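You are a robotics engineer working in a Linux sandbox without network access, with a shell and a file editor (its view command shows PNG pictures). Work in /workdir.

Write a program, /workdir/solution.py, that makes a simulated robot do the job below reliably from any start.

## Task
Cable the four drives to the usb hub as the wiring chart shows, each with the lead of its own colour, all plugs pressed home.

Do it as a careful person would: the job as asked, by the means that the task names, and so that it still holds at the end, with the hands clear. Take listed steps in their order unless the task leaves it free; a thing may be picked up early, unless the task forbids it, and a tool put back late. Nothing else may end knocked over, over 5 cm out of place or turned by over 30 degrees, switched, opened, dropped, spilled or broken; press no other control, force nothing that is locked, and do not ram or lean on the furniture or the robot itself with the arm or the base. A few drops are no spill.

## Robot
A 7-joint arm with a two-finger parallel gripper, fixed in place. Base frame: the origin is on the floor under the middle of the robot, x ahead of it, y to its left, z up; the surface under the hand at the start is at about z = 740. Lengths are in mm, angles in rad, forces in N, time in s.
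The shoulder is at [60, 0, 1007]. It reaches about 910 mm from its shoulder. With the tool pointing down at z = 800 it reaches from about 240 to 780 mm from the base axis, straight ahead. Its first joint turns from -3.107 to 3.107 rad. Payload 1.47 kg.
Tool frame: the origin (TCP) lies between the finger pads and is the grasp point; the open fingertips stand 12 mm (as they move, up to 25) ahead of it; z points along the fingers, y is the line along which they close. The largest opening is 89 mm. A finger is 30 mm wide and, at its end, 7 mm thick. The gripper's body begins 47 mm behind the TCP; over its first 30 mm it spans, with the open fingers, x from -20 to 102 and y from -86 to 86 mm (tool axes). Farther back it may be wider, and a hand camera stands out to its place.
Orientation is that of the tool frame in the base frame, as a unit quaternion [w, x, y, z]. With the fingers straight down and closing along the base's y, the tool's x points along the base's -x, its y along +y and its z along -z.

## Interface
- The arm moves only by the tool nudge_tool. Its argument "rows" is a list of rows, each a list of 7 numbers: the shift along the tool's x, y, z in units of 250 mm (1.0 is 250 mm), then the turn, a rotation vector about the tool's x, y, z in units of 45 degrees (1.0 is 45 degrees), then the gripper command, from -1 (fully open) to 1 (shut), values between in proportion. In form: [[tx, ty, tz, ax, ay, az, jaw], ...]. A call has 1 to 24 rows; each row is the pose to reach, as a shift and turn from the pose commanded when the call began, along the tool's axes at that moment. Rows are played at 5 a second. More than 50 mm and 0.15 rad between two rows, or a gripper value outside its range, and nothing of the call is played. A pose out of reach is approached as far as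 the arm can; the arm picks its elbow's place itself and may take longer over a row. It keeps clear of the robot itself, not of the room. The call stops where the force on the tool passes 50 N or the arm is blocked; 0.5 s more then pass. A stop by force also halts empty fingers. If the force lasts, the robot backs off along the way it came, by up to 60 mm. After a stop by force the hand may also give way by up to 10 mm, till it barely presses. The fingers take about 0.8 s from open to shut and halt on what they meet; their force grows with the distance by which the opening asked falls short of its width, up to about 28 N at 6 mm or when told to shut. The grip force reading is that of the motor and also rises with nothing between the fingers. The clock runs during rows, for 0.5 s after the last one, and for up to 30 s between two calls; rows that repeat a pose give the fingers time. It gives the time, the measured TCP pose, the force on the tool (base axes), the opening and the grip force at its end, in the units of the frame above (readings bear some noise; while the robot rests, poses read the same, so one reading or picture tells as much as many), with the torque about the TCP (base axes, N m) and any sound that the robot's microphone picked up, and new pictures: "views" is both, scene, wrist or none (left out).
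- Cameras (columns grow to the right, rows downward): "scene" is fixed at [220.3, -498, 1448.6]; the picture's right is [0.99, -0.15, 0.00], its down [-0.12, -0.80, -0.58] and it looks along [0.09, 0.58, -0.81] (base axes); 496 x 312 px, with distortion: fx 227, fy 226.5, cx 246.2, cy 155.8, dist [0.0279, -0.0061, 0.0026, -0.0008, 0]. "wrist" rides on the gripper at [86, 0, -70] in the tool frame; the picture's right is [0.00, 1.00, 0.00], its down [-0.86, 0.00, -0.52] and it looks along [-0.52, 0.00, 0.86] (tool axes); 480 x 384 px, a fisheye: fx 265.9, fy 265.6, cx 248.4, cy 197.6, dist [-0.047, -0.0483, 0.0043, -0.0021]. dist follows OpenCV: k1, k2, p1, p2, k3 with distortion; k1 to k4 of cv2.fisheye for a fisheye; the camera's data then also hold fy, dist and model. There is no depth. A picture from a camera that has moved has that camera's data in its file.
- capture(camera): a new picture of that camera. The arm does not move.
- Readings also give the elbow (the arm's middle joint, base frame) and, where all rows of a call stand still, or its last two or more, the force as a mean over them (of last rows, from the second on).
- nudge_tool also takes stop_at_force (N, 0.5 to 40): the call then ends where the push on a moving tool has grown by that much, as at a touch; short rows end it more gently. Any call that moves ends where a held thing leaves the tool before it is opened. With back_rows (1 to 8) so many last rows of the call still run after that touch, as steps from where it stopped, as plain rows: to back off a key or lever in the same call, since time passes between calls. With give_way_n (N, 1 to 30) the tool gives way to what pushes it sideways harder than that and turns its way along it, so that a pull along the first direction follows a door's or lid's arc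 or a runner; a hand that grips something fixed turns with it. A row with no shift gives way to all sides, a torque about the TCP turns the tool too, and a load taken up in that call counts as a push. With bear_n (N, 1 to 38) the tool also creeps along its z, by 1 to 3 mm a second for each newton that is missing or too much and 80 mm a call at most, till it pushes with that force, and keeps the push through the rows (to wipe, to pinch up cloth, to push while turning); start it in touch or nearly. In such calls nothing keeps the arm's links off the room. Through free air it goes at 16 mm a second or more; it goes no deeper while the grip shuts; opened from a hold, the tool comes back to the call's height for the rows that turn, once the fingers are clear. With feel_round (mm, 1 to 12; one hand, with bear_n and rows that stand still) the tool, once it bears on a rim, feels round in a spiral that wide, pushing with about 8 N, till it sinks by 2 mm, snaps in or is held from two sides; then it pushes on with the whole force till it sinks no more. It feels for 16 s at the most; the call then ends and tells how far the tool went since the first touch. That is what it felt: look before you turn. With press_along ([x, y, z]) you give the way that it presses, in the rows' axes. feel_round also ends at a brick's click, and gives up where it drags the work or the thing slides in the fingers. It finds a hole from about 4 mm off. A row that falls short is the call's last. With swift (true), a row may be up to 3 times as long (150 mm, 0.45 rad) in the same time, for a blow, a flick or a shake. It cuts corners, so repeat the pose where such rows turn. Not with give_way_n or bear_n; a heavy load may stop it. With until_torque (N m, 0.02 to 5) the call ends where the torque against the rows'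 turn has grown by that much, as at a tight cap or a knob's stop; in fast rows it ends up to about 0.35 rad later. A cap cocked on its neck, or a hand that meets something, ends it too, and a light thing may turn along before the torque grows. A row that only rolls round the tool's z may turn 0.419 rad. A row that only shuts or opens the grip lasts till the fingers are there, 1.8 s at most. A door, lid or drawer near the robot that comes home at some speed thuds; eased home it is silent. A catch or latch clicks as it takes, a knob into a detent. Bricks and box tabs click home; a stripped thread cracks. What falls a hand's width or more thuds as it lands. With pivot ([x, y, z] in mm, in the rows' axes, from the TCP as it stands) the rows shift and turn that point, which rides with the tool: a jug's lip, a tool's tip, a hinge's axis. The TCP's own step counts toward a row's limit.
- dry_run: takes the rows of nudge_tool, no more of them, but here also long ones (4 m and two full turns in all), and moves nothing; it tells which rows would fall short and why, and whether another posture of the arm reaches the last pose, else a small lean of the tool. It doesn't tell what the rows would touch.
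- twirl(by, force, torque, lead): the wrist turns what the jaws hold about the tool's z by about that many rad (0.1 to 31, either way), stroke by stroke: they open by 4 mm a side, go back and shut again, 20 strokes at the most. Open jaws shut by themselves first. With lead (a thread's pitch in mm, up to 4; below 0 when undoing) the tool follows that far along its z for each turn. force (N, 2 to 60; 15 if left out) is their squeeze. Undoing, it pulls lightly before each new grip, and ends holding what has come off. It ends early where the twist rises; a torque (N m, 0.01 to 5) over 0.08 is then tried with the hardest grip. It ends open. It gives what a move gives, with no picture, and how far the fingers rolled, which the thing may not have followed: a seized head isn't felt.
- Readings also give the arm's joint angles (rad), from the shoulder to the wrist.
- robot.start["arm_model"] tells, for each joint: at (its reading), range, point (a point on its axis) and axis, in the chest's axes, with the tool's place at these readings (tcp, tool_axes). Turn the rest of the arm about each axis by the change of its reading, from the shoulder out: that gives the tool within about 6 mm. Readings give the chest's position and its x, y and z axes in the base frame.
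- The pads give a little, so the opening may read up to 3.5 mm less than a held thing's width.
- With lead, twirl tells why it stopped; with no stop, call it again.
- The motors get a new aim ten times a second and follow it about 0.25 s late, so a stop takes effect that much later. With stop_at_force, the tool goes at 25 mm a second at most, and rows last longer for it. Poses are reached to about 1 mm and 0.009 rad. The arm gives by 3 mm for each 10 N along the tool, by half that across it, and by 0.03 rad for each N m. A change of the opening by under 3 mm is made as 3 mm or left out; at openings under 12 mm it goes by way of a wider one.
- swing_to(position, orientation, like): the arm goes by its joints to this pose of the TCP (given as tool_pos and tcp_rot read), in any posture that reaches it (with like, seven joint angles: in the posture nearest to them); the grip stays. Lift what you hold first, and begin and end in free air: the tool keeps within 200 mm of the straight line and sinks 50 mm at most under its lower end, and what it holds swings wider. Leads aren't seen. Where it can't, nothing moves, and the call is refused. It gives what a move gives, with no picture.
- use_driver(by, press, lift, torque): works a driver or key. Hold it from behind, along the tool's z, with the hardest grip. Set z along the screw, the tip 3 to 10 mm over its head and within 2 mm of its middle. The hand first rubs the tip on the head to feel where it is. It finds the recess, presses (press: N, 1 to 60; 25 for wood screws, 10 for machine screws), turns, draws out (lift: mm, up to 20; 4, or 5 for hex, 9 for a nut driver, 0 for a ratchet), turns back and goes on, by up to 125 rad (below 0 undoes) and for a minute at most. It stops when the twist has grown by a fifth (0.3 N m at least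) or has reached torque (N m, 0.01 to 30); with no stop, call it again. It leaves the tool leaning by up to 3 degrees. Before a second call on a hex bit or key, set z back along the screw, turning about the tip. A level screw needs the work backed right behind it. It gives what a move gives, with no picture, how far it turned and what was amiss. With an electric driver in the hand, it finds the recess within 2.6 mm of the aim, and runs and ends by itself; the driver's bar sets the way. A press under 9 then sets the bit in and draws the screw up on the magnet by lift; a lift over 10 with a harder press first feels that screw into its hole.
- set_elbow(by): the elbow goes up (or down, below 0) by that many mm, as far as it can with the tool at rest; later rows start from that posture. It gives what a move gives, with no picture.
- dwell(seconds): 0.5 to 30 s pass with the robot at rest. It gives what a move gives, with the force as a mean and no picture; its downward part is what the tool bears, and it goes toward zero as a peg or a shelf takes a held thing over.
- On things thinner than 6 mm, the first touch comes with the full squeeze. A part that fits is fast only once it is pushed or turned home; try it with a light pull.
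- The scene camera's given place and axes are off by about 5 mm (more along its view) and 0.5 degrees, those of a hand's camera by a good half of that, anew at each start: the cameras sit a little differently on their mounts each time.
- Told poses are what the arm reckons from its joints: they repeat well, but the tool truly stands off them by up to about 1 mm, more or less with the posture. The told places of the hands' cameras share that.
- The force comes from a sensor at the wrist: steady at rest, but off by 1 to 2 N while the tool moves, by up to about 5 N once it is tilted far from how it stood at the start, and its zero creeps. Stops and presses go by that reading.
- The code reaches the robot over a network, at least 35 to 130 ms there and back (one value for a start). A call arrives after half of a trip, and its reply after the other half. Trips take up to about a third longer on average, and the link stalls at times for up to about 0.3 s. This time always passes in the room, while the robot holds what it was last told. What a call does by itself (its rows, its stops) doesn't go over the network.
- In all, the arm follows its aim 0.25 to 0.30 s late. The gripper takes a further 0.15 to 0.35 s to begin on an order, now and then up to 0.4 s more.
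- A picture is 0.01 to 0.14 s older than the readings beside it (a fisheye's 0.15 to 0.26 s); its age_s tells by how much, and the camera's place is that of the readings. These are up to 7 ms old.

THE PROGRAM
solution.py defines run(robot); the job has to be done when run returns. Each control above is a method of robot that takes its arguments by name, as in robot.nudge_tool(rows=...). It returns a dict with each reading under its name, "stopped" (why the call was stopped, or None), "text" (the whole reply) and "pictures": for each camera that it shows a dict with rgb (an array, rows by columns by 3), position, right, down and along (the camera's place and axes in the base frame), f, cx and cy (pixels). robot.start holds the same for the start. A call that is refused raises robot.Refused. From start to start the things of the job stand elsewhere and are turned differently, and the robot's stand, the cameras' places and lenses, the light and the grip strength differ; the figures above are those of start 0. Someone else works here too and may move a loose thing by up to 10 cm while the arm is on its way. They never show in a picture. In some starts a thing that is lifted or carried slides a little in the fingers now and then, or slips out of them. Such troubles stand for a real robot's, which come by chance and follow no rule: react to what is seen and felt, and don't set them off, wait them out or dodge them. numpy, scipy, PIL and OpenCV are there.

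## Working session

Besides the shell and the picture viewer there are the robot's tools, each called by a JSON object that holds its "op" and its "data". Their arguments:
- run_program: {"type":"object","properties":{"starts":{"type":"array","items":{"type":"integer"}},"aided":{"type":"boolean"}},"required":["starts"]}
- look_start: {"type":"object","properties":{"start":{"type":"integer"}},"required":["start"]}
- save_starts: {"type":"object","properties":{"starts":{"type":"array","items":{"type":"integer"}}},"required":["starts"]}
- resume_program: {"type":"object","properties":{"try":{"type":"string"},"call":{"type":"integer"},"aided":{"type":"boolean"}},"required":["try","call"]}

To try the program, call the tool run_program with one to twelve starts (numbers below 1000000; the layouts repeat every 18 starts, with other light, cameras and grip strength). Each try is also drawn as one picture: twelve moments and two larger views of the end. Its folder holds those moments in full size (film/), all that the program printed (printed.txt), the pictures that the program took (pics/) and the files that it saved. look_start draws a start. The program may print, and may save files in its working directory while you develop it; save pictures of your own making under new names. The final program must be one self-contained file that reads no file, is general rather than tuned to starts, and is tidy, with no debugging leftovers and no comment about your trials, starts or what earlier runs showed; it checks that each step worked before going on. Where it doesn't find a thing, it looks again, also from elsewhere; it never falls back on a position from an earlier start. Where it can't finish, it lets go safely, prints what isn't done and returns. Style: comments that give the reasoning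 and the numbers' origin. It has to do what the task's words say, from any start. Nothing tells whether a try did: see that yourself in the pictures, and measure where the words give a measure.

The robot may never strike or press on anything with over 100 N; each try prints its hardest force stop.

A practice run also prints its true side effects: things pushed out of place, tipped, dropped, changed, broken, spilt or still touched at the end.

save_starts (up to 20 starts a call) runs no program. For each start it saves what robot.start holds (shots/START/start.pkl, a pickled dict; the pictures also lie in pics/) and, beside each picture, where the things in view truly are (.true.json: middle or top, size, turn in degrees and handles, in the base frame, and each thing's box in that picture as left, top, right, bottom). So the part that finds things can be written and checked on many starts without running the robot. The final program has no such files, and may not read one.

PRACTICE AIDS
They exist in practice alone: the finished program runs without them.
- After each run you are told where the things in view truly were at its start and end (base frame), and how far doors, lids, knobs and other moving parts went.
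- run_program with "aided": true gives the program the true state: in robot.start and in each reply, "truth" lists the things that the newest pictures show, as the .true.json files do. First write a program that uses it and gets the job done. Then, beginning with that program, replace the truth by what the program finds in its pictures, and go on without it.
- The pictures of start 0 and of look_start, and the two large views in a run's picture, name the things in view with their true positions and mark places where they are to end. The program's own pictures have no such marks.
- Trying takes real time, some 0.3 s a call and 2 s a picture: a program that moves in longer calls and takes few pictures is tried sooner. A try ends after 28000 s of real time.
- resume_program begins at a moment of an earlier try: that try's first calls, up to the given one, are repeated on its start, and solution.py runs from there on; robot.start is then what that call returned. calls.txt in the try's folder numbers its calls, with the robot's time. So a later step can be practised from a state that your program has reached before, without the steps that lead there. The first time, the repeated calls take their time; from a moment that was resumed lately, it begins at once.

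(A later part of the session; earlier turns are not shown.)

```bash
cd /workdir && awk '{n=substr($1,2)+0} (n>=825 && n<=856) || (n>=931 && n<=1140)' runs/027_start14/dbg.txt | grep -vE "close|sink|twist" | sed -E 's/ +/ /g' | cut -c1-190 | head -50; awk '$1>=931 && $1<=950' runs/027_start14/trace.txt | sed -E 's/T=\[[^]]*\]//' | cut -c1-200
```

```text
[825] searched hub [-0.1 0.6 0. ] 8
[825] searched bank [1.2 0.1 0. ] 10
[825] SURVEY t 1323.2 hub [359.1 -4. 788.2] -90.7 bank [505. -2.2 830.2] ['bb', 'bh', 'gh', 'rb', 'rh', 'yb', 'yh']
[825] y [-31. 123. 132.] h-5 err[-14.7 26.6 -7.5] tdip86 dip2 roll82
[825] g [-170. -58. 9.] h-169 err[ 0.2 -2.4 1.7] tdip18 dip19 roll0
[825] TROUBLE inspect a pose is out of reach
[825] route [[95.0, 124.0, 239.0], [-123.0, 70.0, 230.0]] [ 2 16] 21 [155.]
[831] inspected 1 (0.75, 'err[ 0.4 -2.6 1.3] tdip18 dip17 roll-6')
[831] DO green bank N58/4a0 direct -4.9 way -1
[832] route [[-179.0, -2.0, 69.0], [-158.0, -25.0, 86.0]] [ 5 11] 25 [50.]
[847] gripped 6.0 true[-0.2 -0.3 -0.6] tilt71 yaw-2
[848] route [[-23.0, -81.0, 157.0], [-9.0, -64.0, 168.0]] [6 9] 34 [93.]
[852] route [[64.0, 5.0, 261.0], [5.0, 87.0, 183.0]] [ 0 20] 17 [133.]
[856] peck 0 0 4
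[931] true[-9.8 1.1 3.3] tilt12 yaw-41
[932] route [[26.0, 42.0, 221.0], [6.0, -21.0, 257.0]] [ 7 13] 28 [90.]
[935] route [[-39.0, -74.0, 194.0], [-92.0, -77.0, 130.0]] [11 15] 21 [88.]
[941] TROUBLE the green plug did not go home 
[968] SURVEY t 1559.3 hub [358.4 -5. 788.2] -90.5 bank [505.5 -1.1 830.2] ['bb', 'bh', 'gh', 'rb', 'rh', 'yb', 'yh']
[968] y [-28. 125. 133.] h-1 err[-12.6 27.1 -10.6] tdip86 dip6 roll79
[968] g [-98. -38. 22.] h137 err[-0.5 0.3 1.3] tdip67 dip63 roll27
[971] route [[-146.0, -95.0, 189.0], [16.0, 8.0, 170.0]] [ 0 20] 20 [143.]
[977] inspected 2 (0.78, 'err[-0.5 0.8 0.1] tdip67 dip66 roll22')
[977] DO green Fetch - fetch way 0
[977] FETCH green 6.1 [-69.1 -19.6 123. ] [218.3 -3.1 102. ]
[978] route [[-97.0, -47.0, 349.0], [-94.0, -36.0, 261.0]] [12 17] 20 [202.]
[979] PULL [ 0.2 -0.1 -2.1] stopped in row 5: the force on the tool changed by as much as was asked; the commanded pose now lies on the row's line, as far along as the tool got [-26.6 -9.6 1
[980] TROUBLE a move ended early (stopped in row 5: the force on the tool changed by as much as was asked; the commanded pose now lies on the row's line, as far along as the tool got) 
[1003] searched hub [-3.2 -3.4 0. ] 13
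[1003] SURVEY t 1623.2 hub [355. -2. 788.2] -92.9 bank [504.7 -0.8 830.2] ['bb', 'bh', 'gh', 'rb', 'rh', 'yb', 'yh']
[1003] y [-34. 129. 134.] h175 err[23.7 4.4 25.8] tdip86 dip-13 roll23
[1003] g [-118. -29. 14.] h144 err[0.5 1.1 0.8] tdip22 dip22 roll68
[1003] route [[241.0, -41.0, 178.0], [-114.0, -99.0, 132.0]] [ 8 19] 43 [169.]
[1012] route [[-157.0, -52.0, 224.0], [-82.0, 88.0, 159.0]] [ 0 20] 9 [240.]
[1019] inspected 2 (0.82, 'err[-1.1 0.8 -0.1] tdip22 dip22 roll60')
[1019] DO green Stage B-40/7b3 direct 5.5 way 0
[1020] route [[-128.0, 56.0, 228.0], [-184.0, 86.0, 107.0]] [ 4 16] 18 [174.]
[1031] touched [ 0.2 -0.3 -1.3]
[1040] gripped 9.2 true[-0. -1. -0.8] tilt70 yaw-3
[1049] route [[-204.0, -74.0, 236.0], [-206.0, -66.0, 220.0]] [15 18] 20 [59.]
[1069] searched hub [0.9 0.1 0. ] 11
[1069] searched bank [ 1.2 -0.1 0. ] 10
[1069] SURVEY t 1730.2 hub [355. -2.9 788.2] -92.9 bank [504.8 -2.1 830.2] ['bb', 'bh', 'gh', 'rb', 'rh', 'yb', 'yh']
[1069] g [-151. -52. 14.] h173 err[ 0.3 -0.6 -0.8] tdip36 dip34 roll0
[1069] b [-17. 42. 52.] h-83 err[-41.5 9.8 -9.3] tdip86 dip-0 roll0
[1069] TROUBLE inspect a pose is out of reach
[1069] route [[6.0, 30.0, 279.0], [-134.0, -3.0, 187.0]] [ 0 17] 33 [109.]
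[1073] inspected 1 (0.73, 'err[-0.2 -1.2 0. ] tdip36 dip35 roll-12')
[1073] DO green Stage B0/4a0 direct 3.3 way 0
[1088] touched [ 0.4 0.1 -2.4]
932 nudge t=1487.1 p=[484.0, 1.2, 919.5] F=[0.1, 0.5, -0.2]  gap=5.5 q=[0.1, 0.1, 0.1, 2.1, -0.5, 1.3, -0.8]  
933 nudge t=1492.0 p=[397.4, -28.9, 961.2] F=[0.0, 0.7, -0.1]  gap=5.5 q=[0.1, -0.2, 0.0, 2.2, -0.3, 1.4, -1.2]  
934 nudge t=1495.6 p=[333.3, -12.2, 996.9] F=[0.1, 0.7, 0.2]  gap=5.5 q=[0.1, -0.4, -0.1, 2.3, -0.1, 1.6, -1.6]  
935 nudge t=1497.3 p=[330.3, 14.3, 1005.1] F=[-0.5, 0.6, 0.3]  gap=5.5 q=[0.1, -0.4, -0.2, 2.3, 0.2, 1.6, -2.0]  
936 nudge t=1501.8 p=[278.3, 32.4, 933.4] F=[-1.2, 0.9, 0.5]  gap=5.5 q=[0.1, -0.6, -0.5, 2.7, 0.3, 1.4, -2.4]  
937 nudge t=1505.7 p=[273.3, 84.0, 870.5] F=[-1.3, 0.6, 0.3]  gap=5.5 q=[0.2, -0.5, -0.4, 2.9, 0.5, 1.1, -2.4]  
938 nudge t=1508.0 p=[282.1, 111.4, 837.4] F=[-1.2, 0.6, 0.7]  gap=5.5 q=[0.3, -0.4, -0.4, 3.0, 0.7, 0.9, -2.5]  
939 nudge t=1510.4 p=[292.1, 139.1, 805.2] F=[-1.3, 0.4, 0.7]  gap=5.5 q=[0.5, -0.3, -0.4, 2.9, 1.0, 0.8, -2.6]  
940 nudge t=1512.5 p=[292.2, 139.7, 786.8] F=[-1.5, 0.4, 0.5]  gap=5.5 q=[0.5, -0.2, -0.4, 2.9, 1.1, 0.7, -2.7]  stopped in row 8: the force on the tool changed by as much as was aske
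941 nudge t=1513.3 p=[292.1, 139.7, 788.1] F=[-1.3, 0.5, 0.6]  gap=5.5 q=[0.5, -0.2, -0.4, 2.9, 1.1, 0.7, -2.7]  
943 nudge t=1514.9 p=[292.2, 139.7, 788.2] F=[-1.2, 0.2, 0.8]  gap=22.0 q=[0.5, -0.2, -0.4, 2.9, 1.1, 0.7, -2.7]  
944 nudge t=1518.5 p=[297.5, 94.2, 841.0] F=[-1.2, 0.7, 0.5]  gap=22.0 q=[0.3, -0.4, -0.5, 2.9, 0.7, 0.9, -2.5]  
945 nudge t=1519.3 p=[297.5, 94.3, 840.9] F=[-1.3, 0.6, 0.5]  gap=22.0 q=[0.3, -0.4, -0.5, 2.9, 0.7, 0.9, -2.5]  
946 nudge t=1525.3 p=[298.0, 95.0, 975.9] F=[-1.3, 0.6, 0.5]  gap=22.0 q=[0.2, -0.8, -0.3, 2.7, 0.5, 1.3, -2.1]  
947 swing t=1527.4 p=[312.5, 139.0, 966.6] F=[-0.5, 0.6, 0.6]  gap=22.0 q=[0.4, -0.6, -0.1, 2.6, 0.3, 1.2, -1.0]  
948 swing t=1529.4 p=[327.0, 182.9, 956.8] F=[-0.4, 0.5, 0.4]  gap=22.0 q=[0.6, -0.4, 0.0, 2.5, 0.0, 1.2, 0.0]  
949 swing t=1531.2 p=[340.8, 227.3, 947.3] F=[-0.5, 0.5, -0.1]  gap=22.0 q=[0.7, -0.3, 0.1, 2.4, -0.3, 1.1, 1.0]  
950 swing t=1533.0 p=[355.4, 271.4, 937.1] F=[-0.5, 0.3, 0.1]  gap=22.0 q=[0.8, -0.2, 0.1, 2.4, -0.6, 1.0, 1.9]  
```

View /workdir/runs/027_start14/film.png

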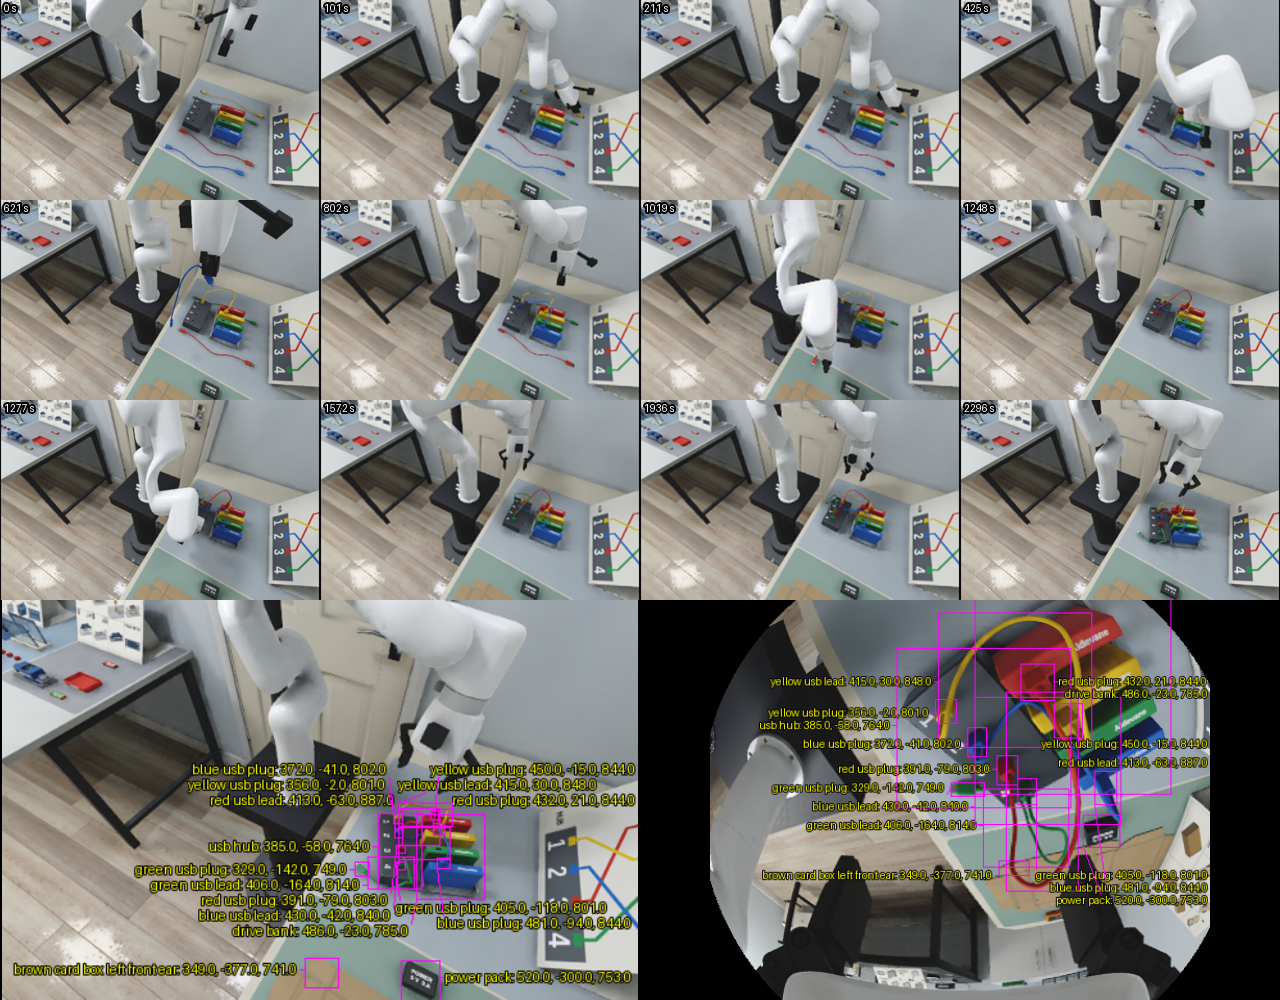

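```bash
cd /workdir && awk '{n=substr($1,2)+0} (n>=1275)' runs/027_start14/dbg.txt | grep -vE "close|sink|twist" | sed -E 's/ +/ /g' | cut -c1-150 | head -50; awk '($1>=1282 && $1<=1308) || ($1>=1331 && $1<=1345)' runs/027_start14/trace.txt | sed -E 's/T=\[[^]]*\]//; s/q=\[[^]]*\]//' | cut -c1-130
```

```text
[1275] searched hub [ 0.2 -0.1 0. ] 11
[1275] SURVEY t 2087.2 hub [355. -2.4 788.2] -92.9 bank [504.9 -1. 830.2] ['bb', 'bh', 'gh', 'rb', 'rh', 'yb', 'yh']
[1275] y [-32. 127. 133.] h-3 err[-15. 27.2 -9.3] tdip86 dip2 roll80
[1275] g [102. -69. 8.] h-123 err[ 0.1 -0.9 0.3] tdip0 dip-0 roll90
[1278] route [[165.0, -85.0, 144.0], [53.0, -62.0, 180.0]] [ 4 20] 21 [139.]
[1282] inspected 2 (0.77, 'err[ 0.4 -0.4 0.3] tdip0 dip0 roll76')
[1282] DO green bank N58/4a3 direct 5.3 way 1
[1283] route [[-114.0, -18.0, 326.0], [251.0, -48.0, 153.0]] [ 4 20] 22 [301.]
[1284] PULL [-0.8 -0.6 -0.8] stopped in row 2: the force on the tool changed by as much as was asked; the commanded pose now lies on the row's line, a
[1285] TROUBLE a move ended early (stopped in row 2: the force on the tool changed by as much as was asked; the commanded pose now lies on the row's l
[1289] withdrawn: held down [-1.1 -1.2 -2.2] [-27.1 12.9 121. ]
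[1292] withdrawn: held down [-0.2 0.5 -0.5] [ -0.3 -4.3 129.3]
[1295] withdrawn: held down [-0.6 -1. -3.2] [-46.4 25.4 143. ]
[1298] withdrawn: held down [-1.3 0.8 -2.9] [ 3. 63.7 179.8]
[1301] withdrawn: held down [ 0.2 -0.5 -0.7] [-36.9 1.3 130.1]
[1302] route [[-79.0, -43.0, 199.0], [-164.0, -76.0, 196.0]] [ 5 14] 21 [90.]
[1303] PULL [-0.1 -0.1 0. ] stopped in row 2: the force on the tool changed by as much as was asked; the commanded pose now lies on the row's line, as
[1304] TROUBLE look (array([-173. , -36.9, 300. ]), 90, 30) a move ended early (stopped in row 2: the force on the tool changed by as much as was aske
[1304] route [[-76.0, 7.0, 203.0], [-203.0, 113.0, 205.0]] [ 0 17] 22 [98.]
[1305] PULL [-0.3 0.2 0. ] stopped in row 2: the force on the tool changed by as much as was asked; the commanded pose now lies on the row's line, as 
[1306] TROUBLE look (array([-201.9, 198.1, 300. ]), 90, 15) a move ended early (stopped in row 2: the force on the tool changed by as much as was aske
[1306] route [[-45.0, 6.0, 196.0], [0.0, 59.0, 246.0]] [ 1 16] 23 [85.]
[1321] searched hub [-19.8 10.2 0. ] 8
[1321] SURVEY t 2179.6 hub [366.2 17.4 788.2] -86.0 bank [505.4 -0.8 830.2] ['bb', 'bh', 'gh', 'rb', 'rh', 'yb', 'yh']
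[1321] g [113. -82. 9.] h-111 err[-0.7 0.1 0.8] tdip0 dip-4 roll86
[1321] route [[-19.0, -8.0, 239.0], [146.0, -98.0, 103.0]] [ 5 19] 39 [113.]
[1326] route [[132.0, -101.0, 109.0], [29.0, -54.0, 153.0]] [ 0 20] 21 [111.]
[1331] inspected 2 (0.8, 'err[ 0.1 -0.5 0.7] tdip0 dip-0 roll79')
[1331] DO green bank N58/4a3 direct 10.7 way 1
[1332] route [[134.0, 47.0, 206.0], [223.0, -7.0, 73.0]] [10 19] 25 [197.]
[1337] PULL [-0.5 4.1 -0.1] stopped in row 6: the force on the tool changed by as much as was asked; the commanded pose now lies on the row's line, as
[1338] TROUBLE a move ended early (stopped in row 6: the force on the tool changed by as much as was asked; the commanded pose now lies on the row's l
[1361] searched hub [78.1 13.4 0. ] 14
[1361] searched bank [ 30.4 -19.7 0. ] 20
[1361] SURVEY t 2250.4 hub [384.7 -58.1 788.2] -67.6 bank [486. -23.3 830.2] ['bb', 'bh', 'gh', 'rb', 'rh', 'yb', 'yh']
[1361] y [-48. 80. 35.] h40 err[ 5. -10.2 -75.4] tdip86 dip25 roll21
[1361] g [ 55. -80. 7.] h-130 err[ 2.3 -0.1 -1.4] tdip0 dip12 roll0
[1361] b [68. 72. 80.] h-94 err[ 12.4 0.5 -21.8] tdip89 dip11 roll-4
[1361] route [[-36.0, -15.0, 267.0], [35.0, -98.0, 184.0]] [ 5 13] 37 [128.]
[1366] route [[56.0, -142.0, 163.0], [-61.0, -36.0, 181.0]] [ 0 20] 13 [161.]
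[1373] inspected 2 (0.74, 'err[ 0.6 -0.1 0.7] tdip0 dip0 roll55')
1283 nudge t=2117.6 p=[359.2, 19.0, 839.8] F=[-1.1, 0.3, 1.3]  gap=20.8   
1284 nudge t=2119.6 p=[357.0, 25.9, 856.4] F=[-0.8, -0.6, -0.8]  gap=20.5   stopped in row 2: the force on the tool changed by as 
1285 nudge t=2120.9 p=[358.7, 19.1, 839.8] F=[-0.6, 0.8, 0.3]  gap=20.5   
1287 nudge t=2122.9 p=[363.4, 25.9, 857.7] F=[-1.0, -0.6, -1.0]  gap=20.5   stopped in row 7: the force on the tool changed by as 
1288 nudge t=2123.7 p=[363.1, 26.1, 857.5] F=[-1.2, -0.5, -1.0]  gap=20.5   
1289 nudge t=2124.9 p=[362.9, 25.2, 861.2] F=[-1.1, -1.2, -2.2]  gap=20.5   stopped in row 2: the force on the tool changed by as 
1290 nudge t=2125.7 p=[363.9, 26.0, 858.8] F=[-0.6, -0.3, -0.5]  gap=20.5   
1291 nudge t=2128.1 p=[345.9, -2.0, 858.4] F=[-0.6, 1.1, 0.6]  gap=20.5   stopped in row 9: the force on the tool changed by as mu
1292 nudge t=2129.5 p=[346.2, -1.9, 869.5] F=[-0.2, 0.5, -0.5]  gap=20.5   stopped in row 3: the force on the tool changed by as m
1293 nudge t=2130.5 p=[346.5, -2.0, 857.8] F=[-0.7, 0.9, 0.6]  gap=20.5   
1294 nudge t=2133.9 p=[376.1, 45.8, 855.4] F=[-1.8, -2.1, -2.2]  gap=20.8   stopped in row 14: the force on the tool changed by as
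1295 nudge t=2136.1 p=[375.1, 44.7, 883.2] F=[-0.6, -1.0, -3.2]  gap=20.8   stopped in row 5: the force on the tool changed by as 
1296 nudge t=2137.7 p=[376.8, 45.8, 858.9] F=[-0.4, 0.6, 0.3]  gap=20.5   
1297 nudge t=2140.9 p=[415.4, -3.4, 858.9] F=[-3.2, 2.6, -0.1]  gap=21.2   
1298 nudge t=2144.4 p=[414.2, -4.0, 920.0] F=[-1.3, 0.8, -2.9]  gap=20.5   stopped in row 10: the force on the tool changed by as 
1299 nudge t=2147.5 p=[416.3, -3.8, 859.7] F=[0.3, -0.1, 2.1]  gap=20.5   
1300 nudge t=2151.6 p=[350.3, 36.2, 859.1] F=[0.0, -0.1, 0.1]  gap=20.5   stopped in row 18: the force on the tool changed by as m
1301 nudge t=2153.1 p=[351.1, 34.8, 870.3] F=[0.2, -0.5, -0.7]  gap=20.8   stopped in row 3: the force on the tool changed by as m
1302 nudge t=2154.2 p=[351.2, 36.3, 858.5] F=[-0.8, 0.2, 2.6]  gap=20.5   
1303 nudge t=2155.9 p=[346.6, 39.9, 866.2] F=[-0.1, -0.1, 0.0]  gap=20.5   stopped in row 2: the force on the tool changed by as m
1304 nudge t=2156.9 p=[351.9, 37.1, 860.2] F=[-0.5, -0.1, 5.4]  gap=20.5   
1305 nudge t=2158.7 p=[351.9, 42.4, 871.2] F=[-0.3, 0.2, 0.0]  gap=20.5   stopped in row 2: the force on the tool changed by as mu
1306 nudge t=2159.8 p=[352.1, 37.4, 861.5] F=[-0.3, 0.5, 4.1]  gap=20.5   
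1307 nudge t=2163.8 p=[356.1, 42.6, 937.0] F=[-0.5, 0.3, -0.1]  gap=20.5   
1308 swing t=2165.0 p=[408.7, -1.2, 986.1] F=[-1.1, 0.2, 0.5]  gap=20.5   
1332 nudge t=2210.4 p=[369.7, -2.7, 864.0] F=[-1.2, 0.8, 0.8]  gap=20.8   
1333 nudge t=2212.7 p=[382.3, -30.2, 884.1] F=[-1.3, 1.3, -0.7]  gap=20.8   
1334 nudge t=2214.8 p=[394.6, -57.4, 905.0] F=[-1.1, 1.8, -0.7]  gap=20.8   
1335 swing t=2216.0 p=[404.6, -81.5, 922.5] F=[-1.8, 8.7, -6.0]  gap=22.0   
1336 swing t=2217.3 p=[416.7, -107.1, 941.3] F=[-2.3, 9.7, -8.6]  gap=22.0   
1337 nudge t=2219.9 p=[407.6, -127.2, 910.9] F=[-0.5, 4.1, -0.1]  gap=20.8   stopped in row 6: the force on the tool changed by as
1338 nudge t=2222.2 p=[416.0, -108.9, 941.5] F=[-0.7, 1.1, -0.7]  gap=20.8   
1340 nudge t=2225.6 p=[457.7, -111.1, 997.4] F=[-0.7, 0.6, -0.1]  gap=20.8   
1341 nudge t=2226.4 p=[457.1, -112.8, 997.6] F=[-0.8, 0.7, 0.3]  gap=20.8   
1342 nudge t=2227.2 p=[456.9, -112.7, 998.9] F=[-0.8, 0.6, 0.2]  gap=20.8   
1343 swing t=2228.8 p=[470.2, -97.5, 974.6] F=[-0.9, 0.2, 0.1]  gap=20.8   
1344 swing t=2230.3 p=[483.1, -83.3, 950.3] F=[-1.2, 0.1, 0.1]  gap=20.8   
1345 nudge t=2232.3 p=[483.1, -83.2, 950.3] F=[-1.0, 0.1, 0.1]  gap=88.8   
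```

```bash
cd /workdir && grep -n "pop" runs/02[267]*/trace.txt | sed -E 's/T=\[[^]]*\]//; s/q=\[[^]]*\]//' | cut -c1-170; awk '{n=substr($1,2)+0} (n>=850 && n<=1090)' runs/027_start1/dbg.txt | grep -vE "close|sink|twist|route" | sed -E 's/ +/ /g' | cut -c1-170 | head -60
```

```text
runs/022_start11/trace.txt:802:1045 nudge t=1484.8 p=[405.4, 187.1, 888.8] F=[-1.7, -0.3, 0.2]  gap=3.2  pop 
runs/022_start7/trace.txt:891:1139 nudge t=1660.7 p=[362.9, 16.8, 942.1] F=[1.4, 1.3, -4.2]  gap=21.6  pop stopped in row 12: the force on the tool changed by as much as 
[850] SURVEY t 1345.0 hub [267.9 484.4 788.7] -46.6 bank [370.9 574. 830.7] ['bb', 'bh', 'rb', 'rh', 'yb', 'yh']
[850] g [-242. 0. 4.] h-157 err[ 0.2 -0.5 1.2] tdip0 dip-0 roll0 | [-99. 260. 4.] h95 err[ 0.2 -1.1 1.2] tdip0 dip-0 roll0
[850] DO green hub N45/4a0 direct 10.7 way 1
[862] touched [ 0.7 0.2 -0.8]
[871] gripped 5.9 true[-0.2 -0.5 -0. ] tilt90 yaw-2
[877] carry [-201. -18. 477.] [([-176.0, -47.0, 176.0], 4)]
[880] carry [-152. -57. 417.] [([-202.0, -96.0, 135.0], 4)]
[882] carry [-158. -58. 332.] [([-203.0, -93.0, 44.0], 4)]
[884] carry [-48. -30. 237.] [([-179.0, -98.0, 19.0], 24)]
[888] carry [ 86. -2. 120.] [([-160.0, -100.0, 11.0], 72)]
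[888] peck 0 0 4
[897] carry [-49. -31. 238.] [([-210.0, -90.0, 12.0], 56)]
[899] carry [-157. -58. 332.] [([-217.0, -98.0, 46.0], 2)]
[901] carry [-152. -57. 417.] [([-210.0, -95.0, 134.0], 2)]
[904] carry [-202. -18. 477.] [([-187.0, -45.0, 175.0], 2)]
[910] carry [-216. 11. 54.] []
[912] TROUBLE the fingers are 3 mm apart, not 6 mm as on a plug 
[937] SURVEY t 1519.5 hub [268.8 484.3 788.7] -46.8 bank [370.9 574.3 830.7] ['bb', 'bh', 'rb', 'rh', 'yb', 'yh']
[937] g [-97. -64. 4.] h-95 err[-0.9 0.1 1.2] tdip0 dip-0 roll0 | [-240. 14. 9.] h-141 err[-0.1 0.1 0.3] tdip22 dip17 roll0
[937] DO green hub N68/8a0 direct 10.3 way -1
[954] gripped 5.9 true[-0.6 -1.8 0.5] tilt70 yaw-7
[955] TROUBLE the lead could not be lifted 
[981] SURVEY t 1585.7 hub [268.4 483.9 788.7] -46.6 bank [370.8 574.2 830.7] ['bb', 'bh', 'rb', 'rh', 'yh']
[981] g [-235. 36. 8.] h-142 err[-0.3 0.7 -0.9] tdip22 dip17 roll-0 | [-97. -64. 4.] h-94 err[-0.3 0.9 1.2] tdip0 dip-0 roll0
[981] DO yellow Fetch - fetch way 0
[981] FETCH yellow 3.0 [ -3.2 53. 173.4] [-212.9 0.9 102. ]
[988] PULL [ 3.6 2.2 -2.1] stopped in row 2: the force on the tool changed by as much as was asked; the commanded pose now lies on the row's line, as far along as the too
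[989] TROUBLE a move ended early (stopped in row 2: the force on the tool changed by as much as was asked; the commanded pose now lies on the row's line, as far along as 
[1012] searched bank [0.5 0.6 0. ] 9
[1012] SURVEY t 1631.7 hub [268.8 484.4 788.7] -46.4 bank [371.6 574.1 830.7] ['bb', 'bh', 'rb', 'rh', 'yh']
[1012] y [ -1. 101. 94.] h123 err[-13.1 -7.7 -8.8] tdip89 dip-0 roll0
[1012] g [-97. -64. 4.] h-94 err[-1. 0.1 1.2] tdip0 dip-0 roll0 | [-235. 36. 9.] h-142 err[-0.6 -0.6 -0.1] tdip22 dip19 roll-0
[1025] inspected 2 (0.33, 'err[-12.5 -7. -4.8] tdip89 dip-12 roll-33')
[1025] DO yellow bank N45/4a0 direct -3.8 way 1
[1035] TROUBLE the yellow plug was not where it had been seen 
[1059] SURVEY t 1717.0 hub [268.1 484. 788.7] -46.8 bank [370.6 574.2 830.7] ['bb', 'bh', 'rb', 'rh', 'yh']
[1059] y [-15. 112. 123.] h107 err[19.8 0.2 1. ] tdip89 dip-79 roll8
[1059] g [-235. 35. 9.] h-142 err[ 0.8 0.7 -0.3] tdip22 dip18 roll-0 | [-97. -65. 4.] h-95 err[0.6 0.4 1.2] tdip0 dip-0 roll0
[1071] inspected 2 (0.8, 'err[10.6 1.1 -2.1] tdip89 dip-70 roll20')
[1071] DO yellow Stage B0/7a3 direct 8.7 way 0
[1084] TROUBLE the hand met something 
```

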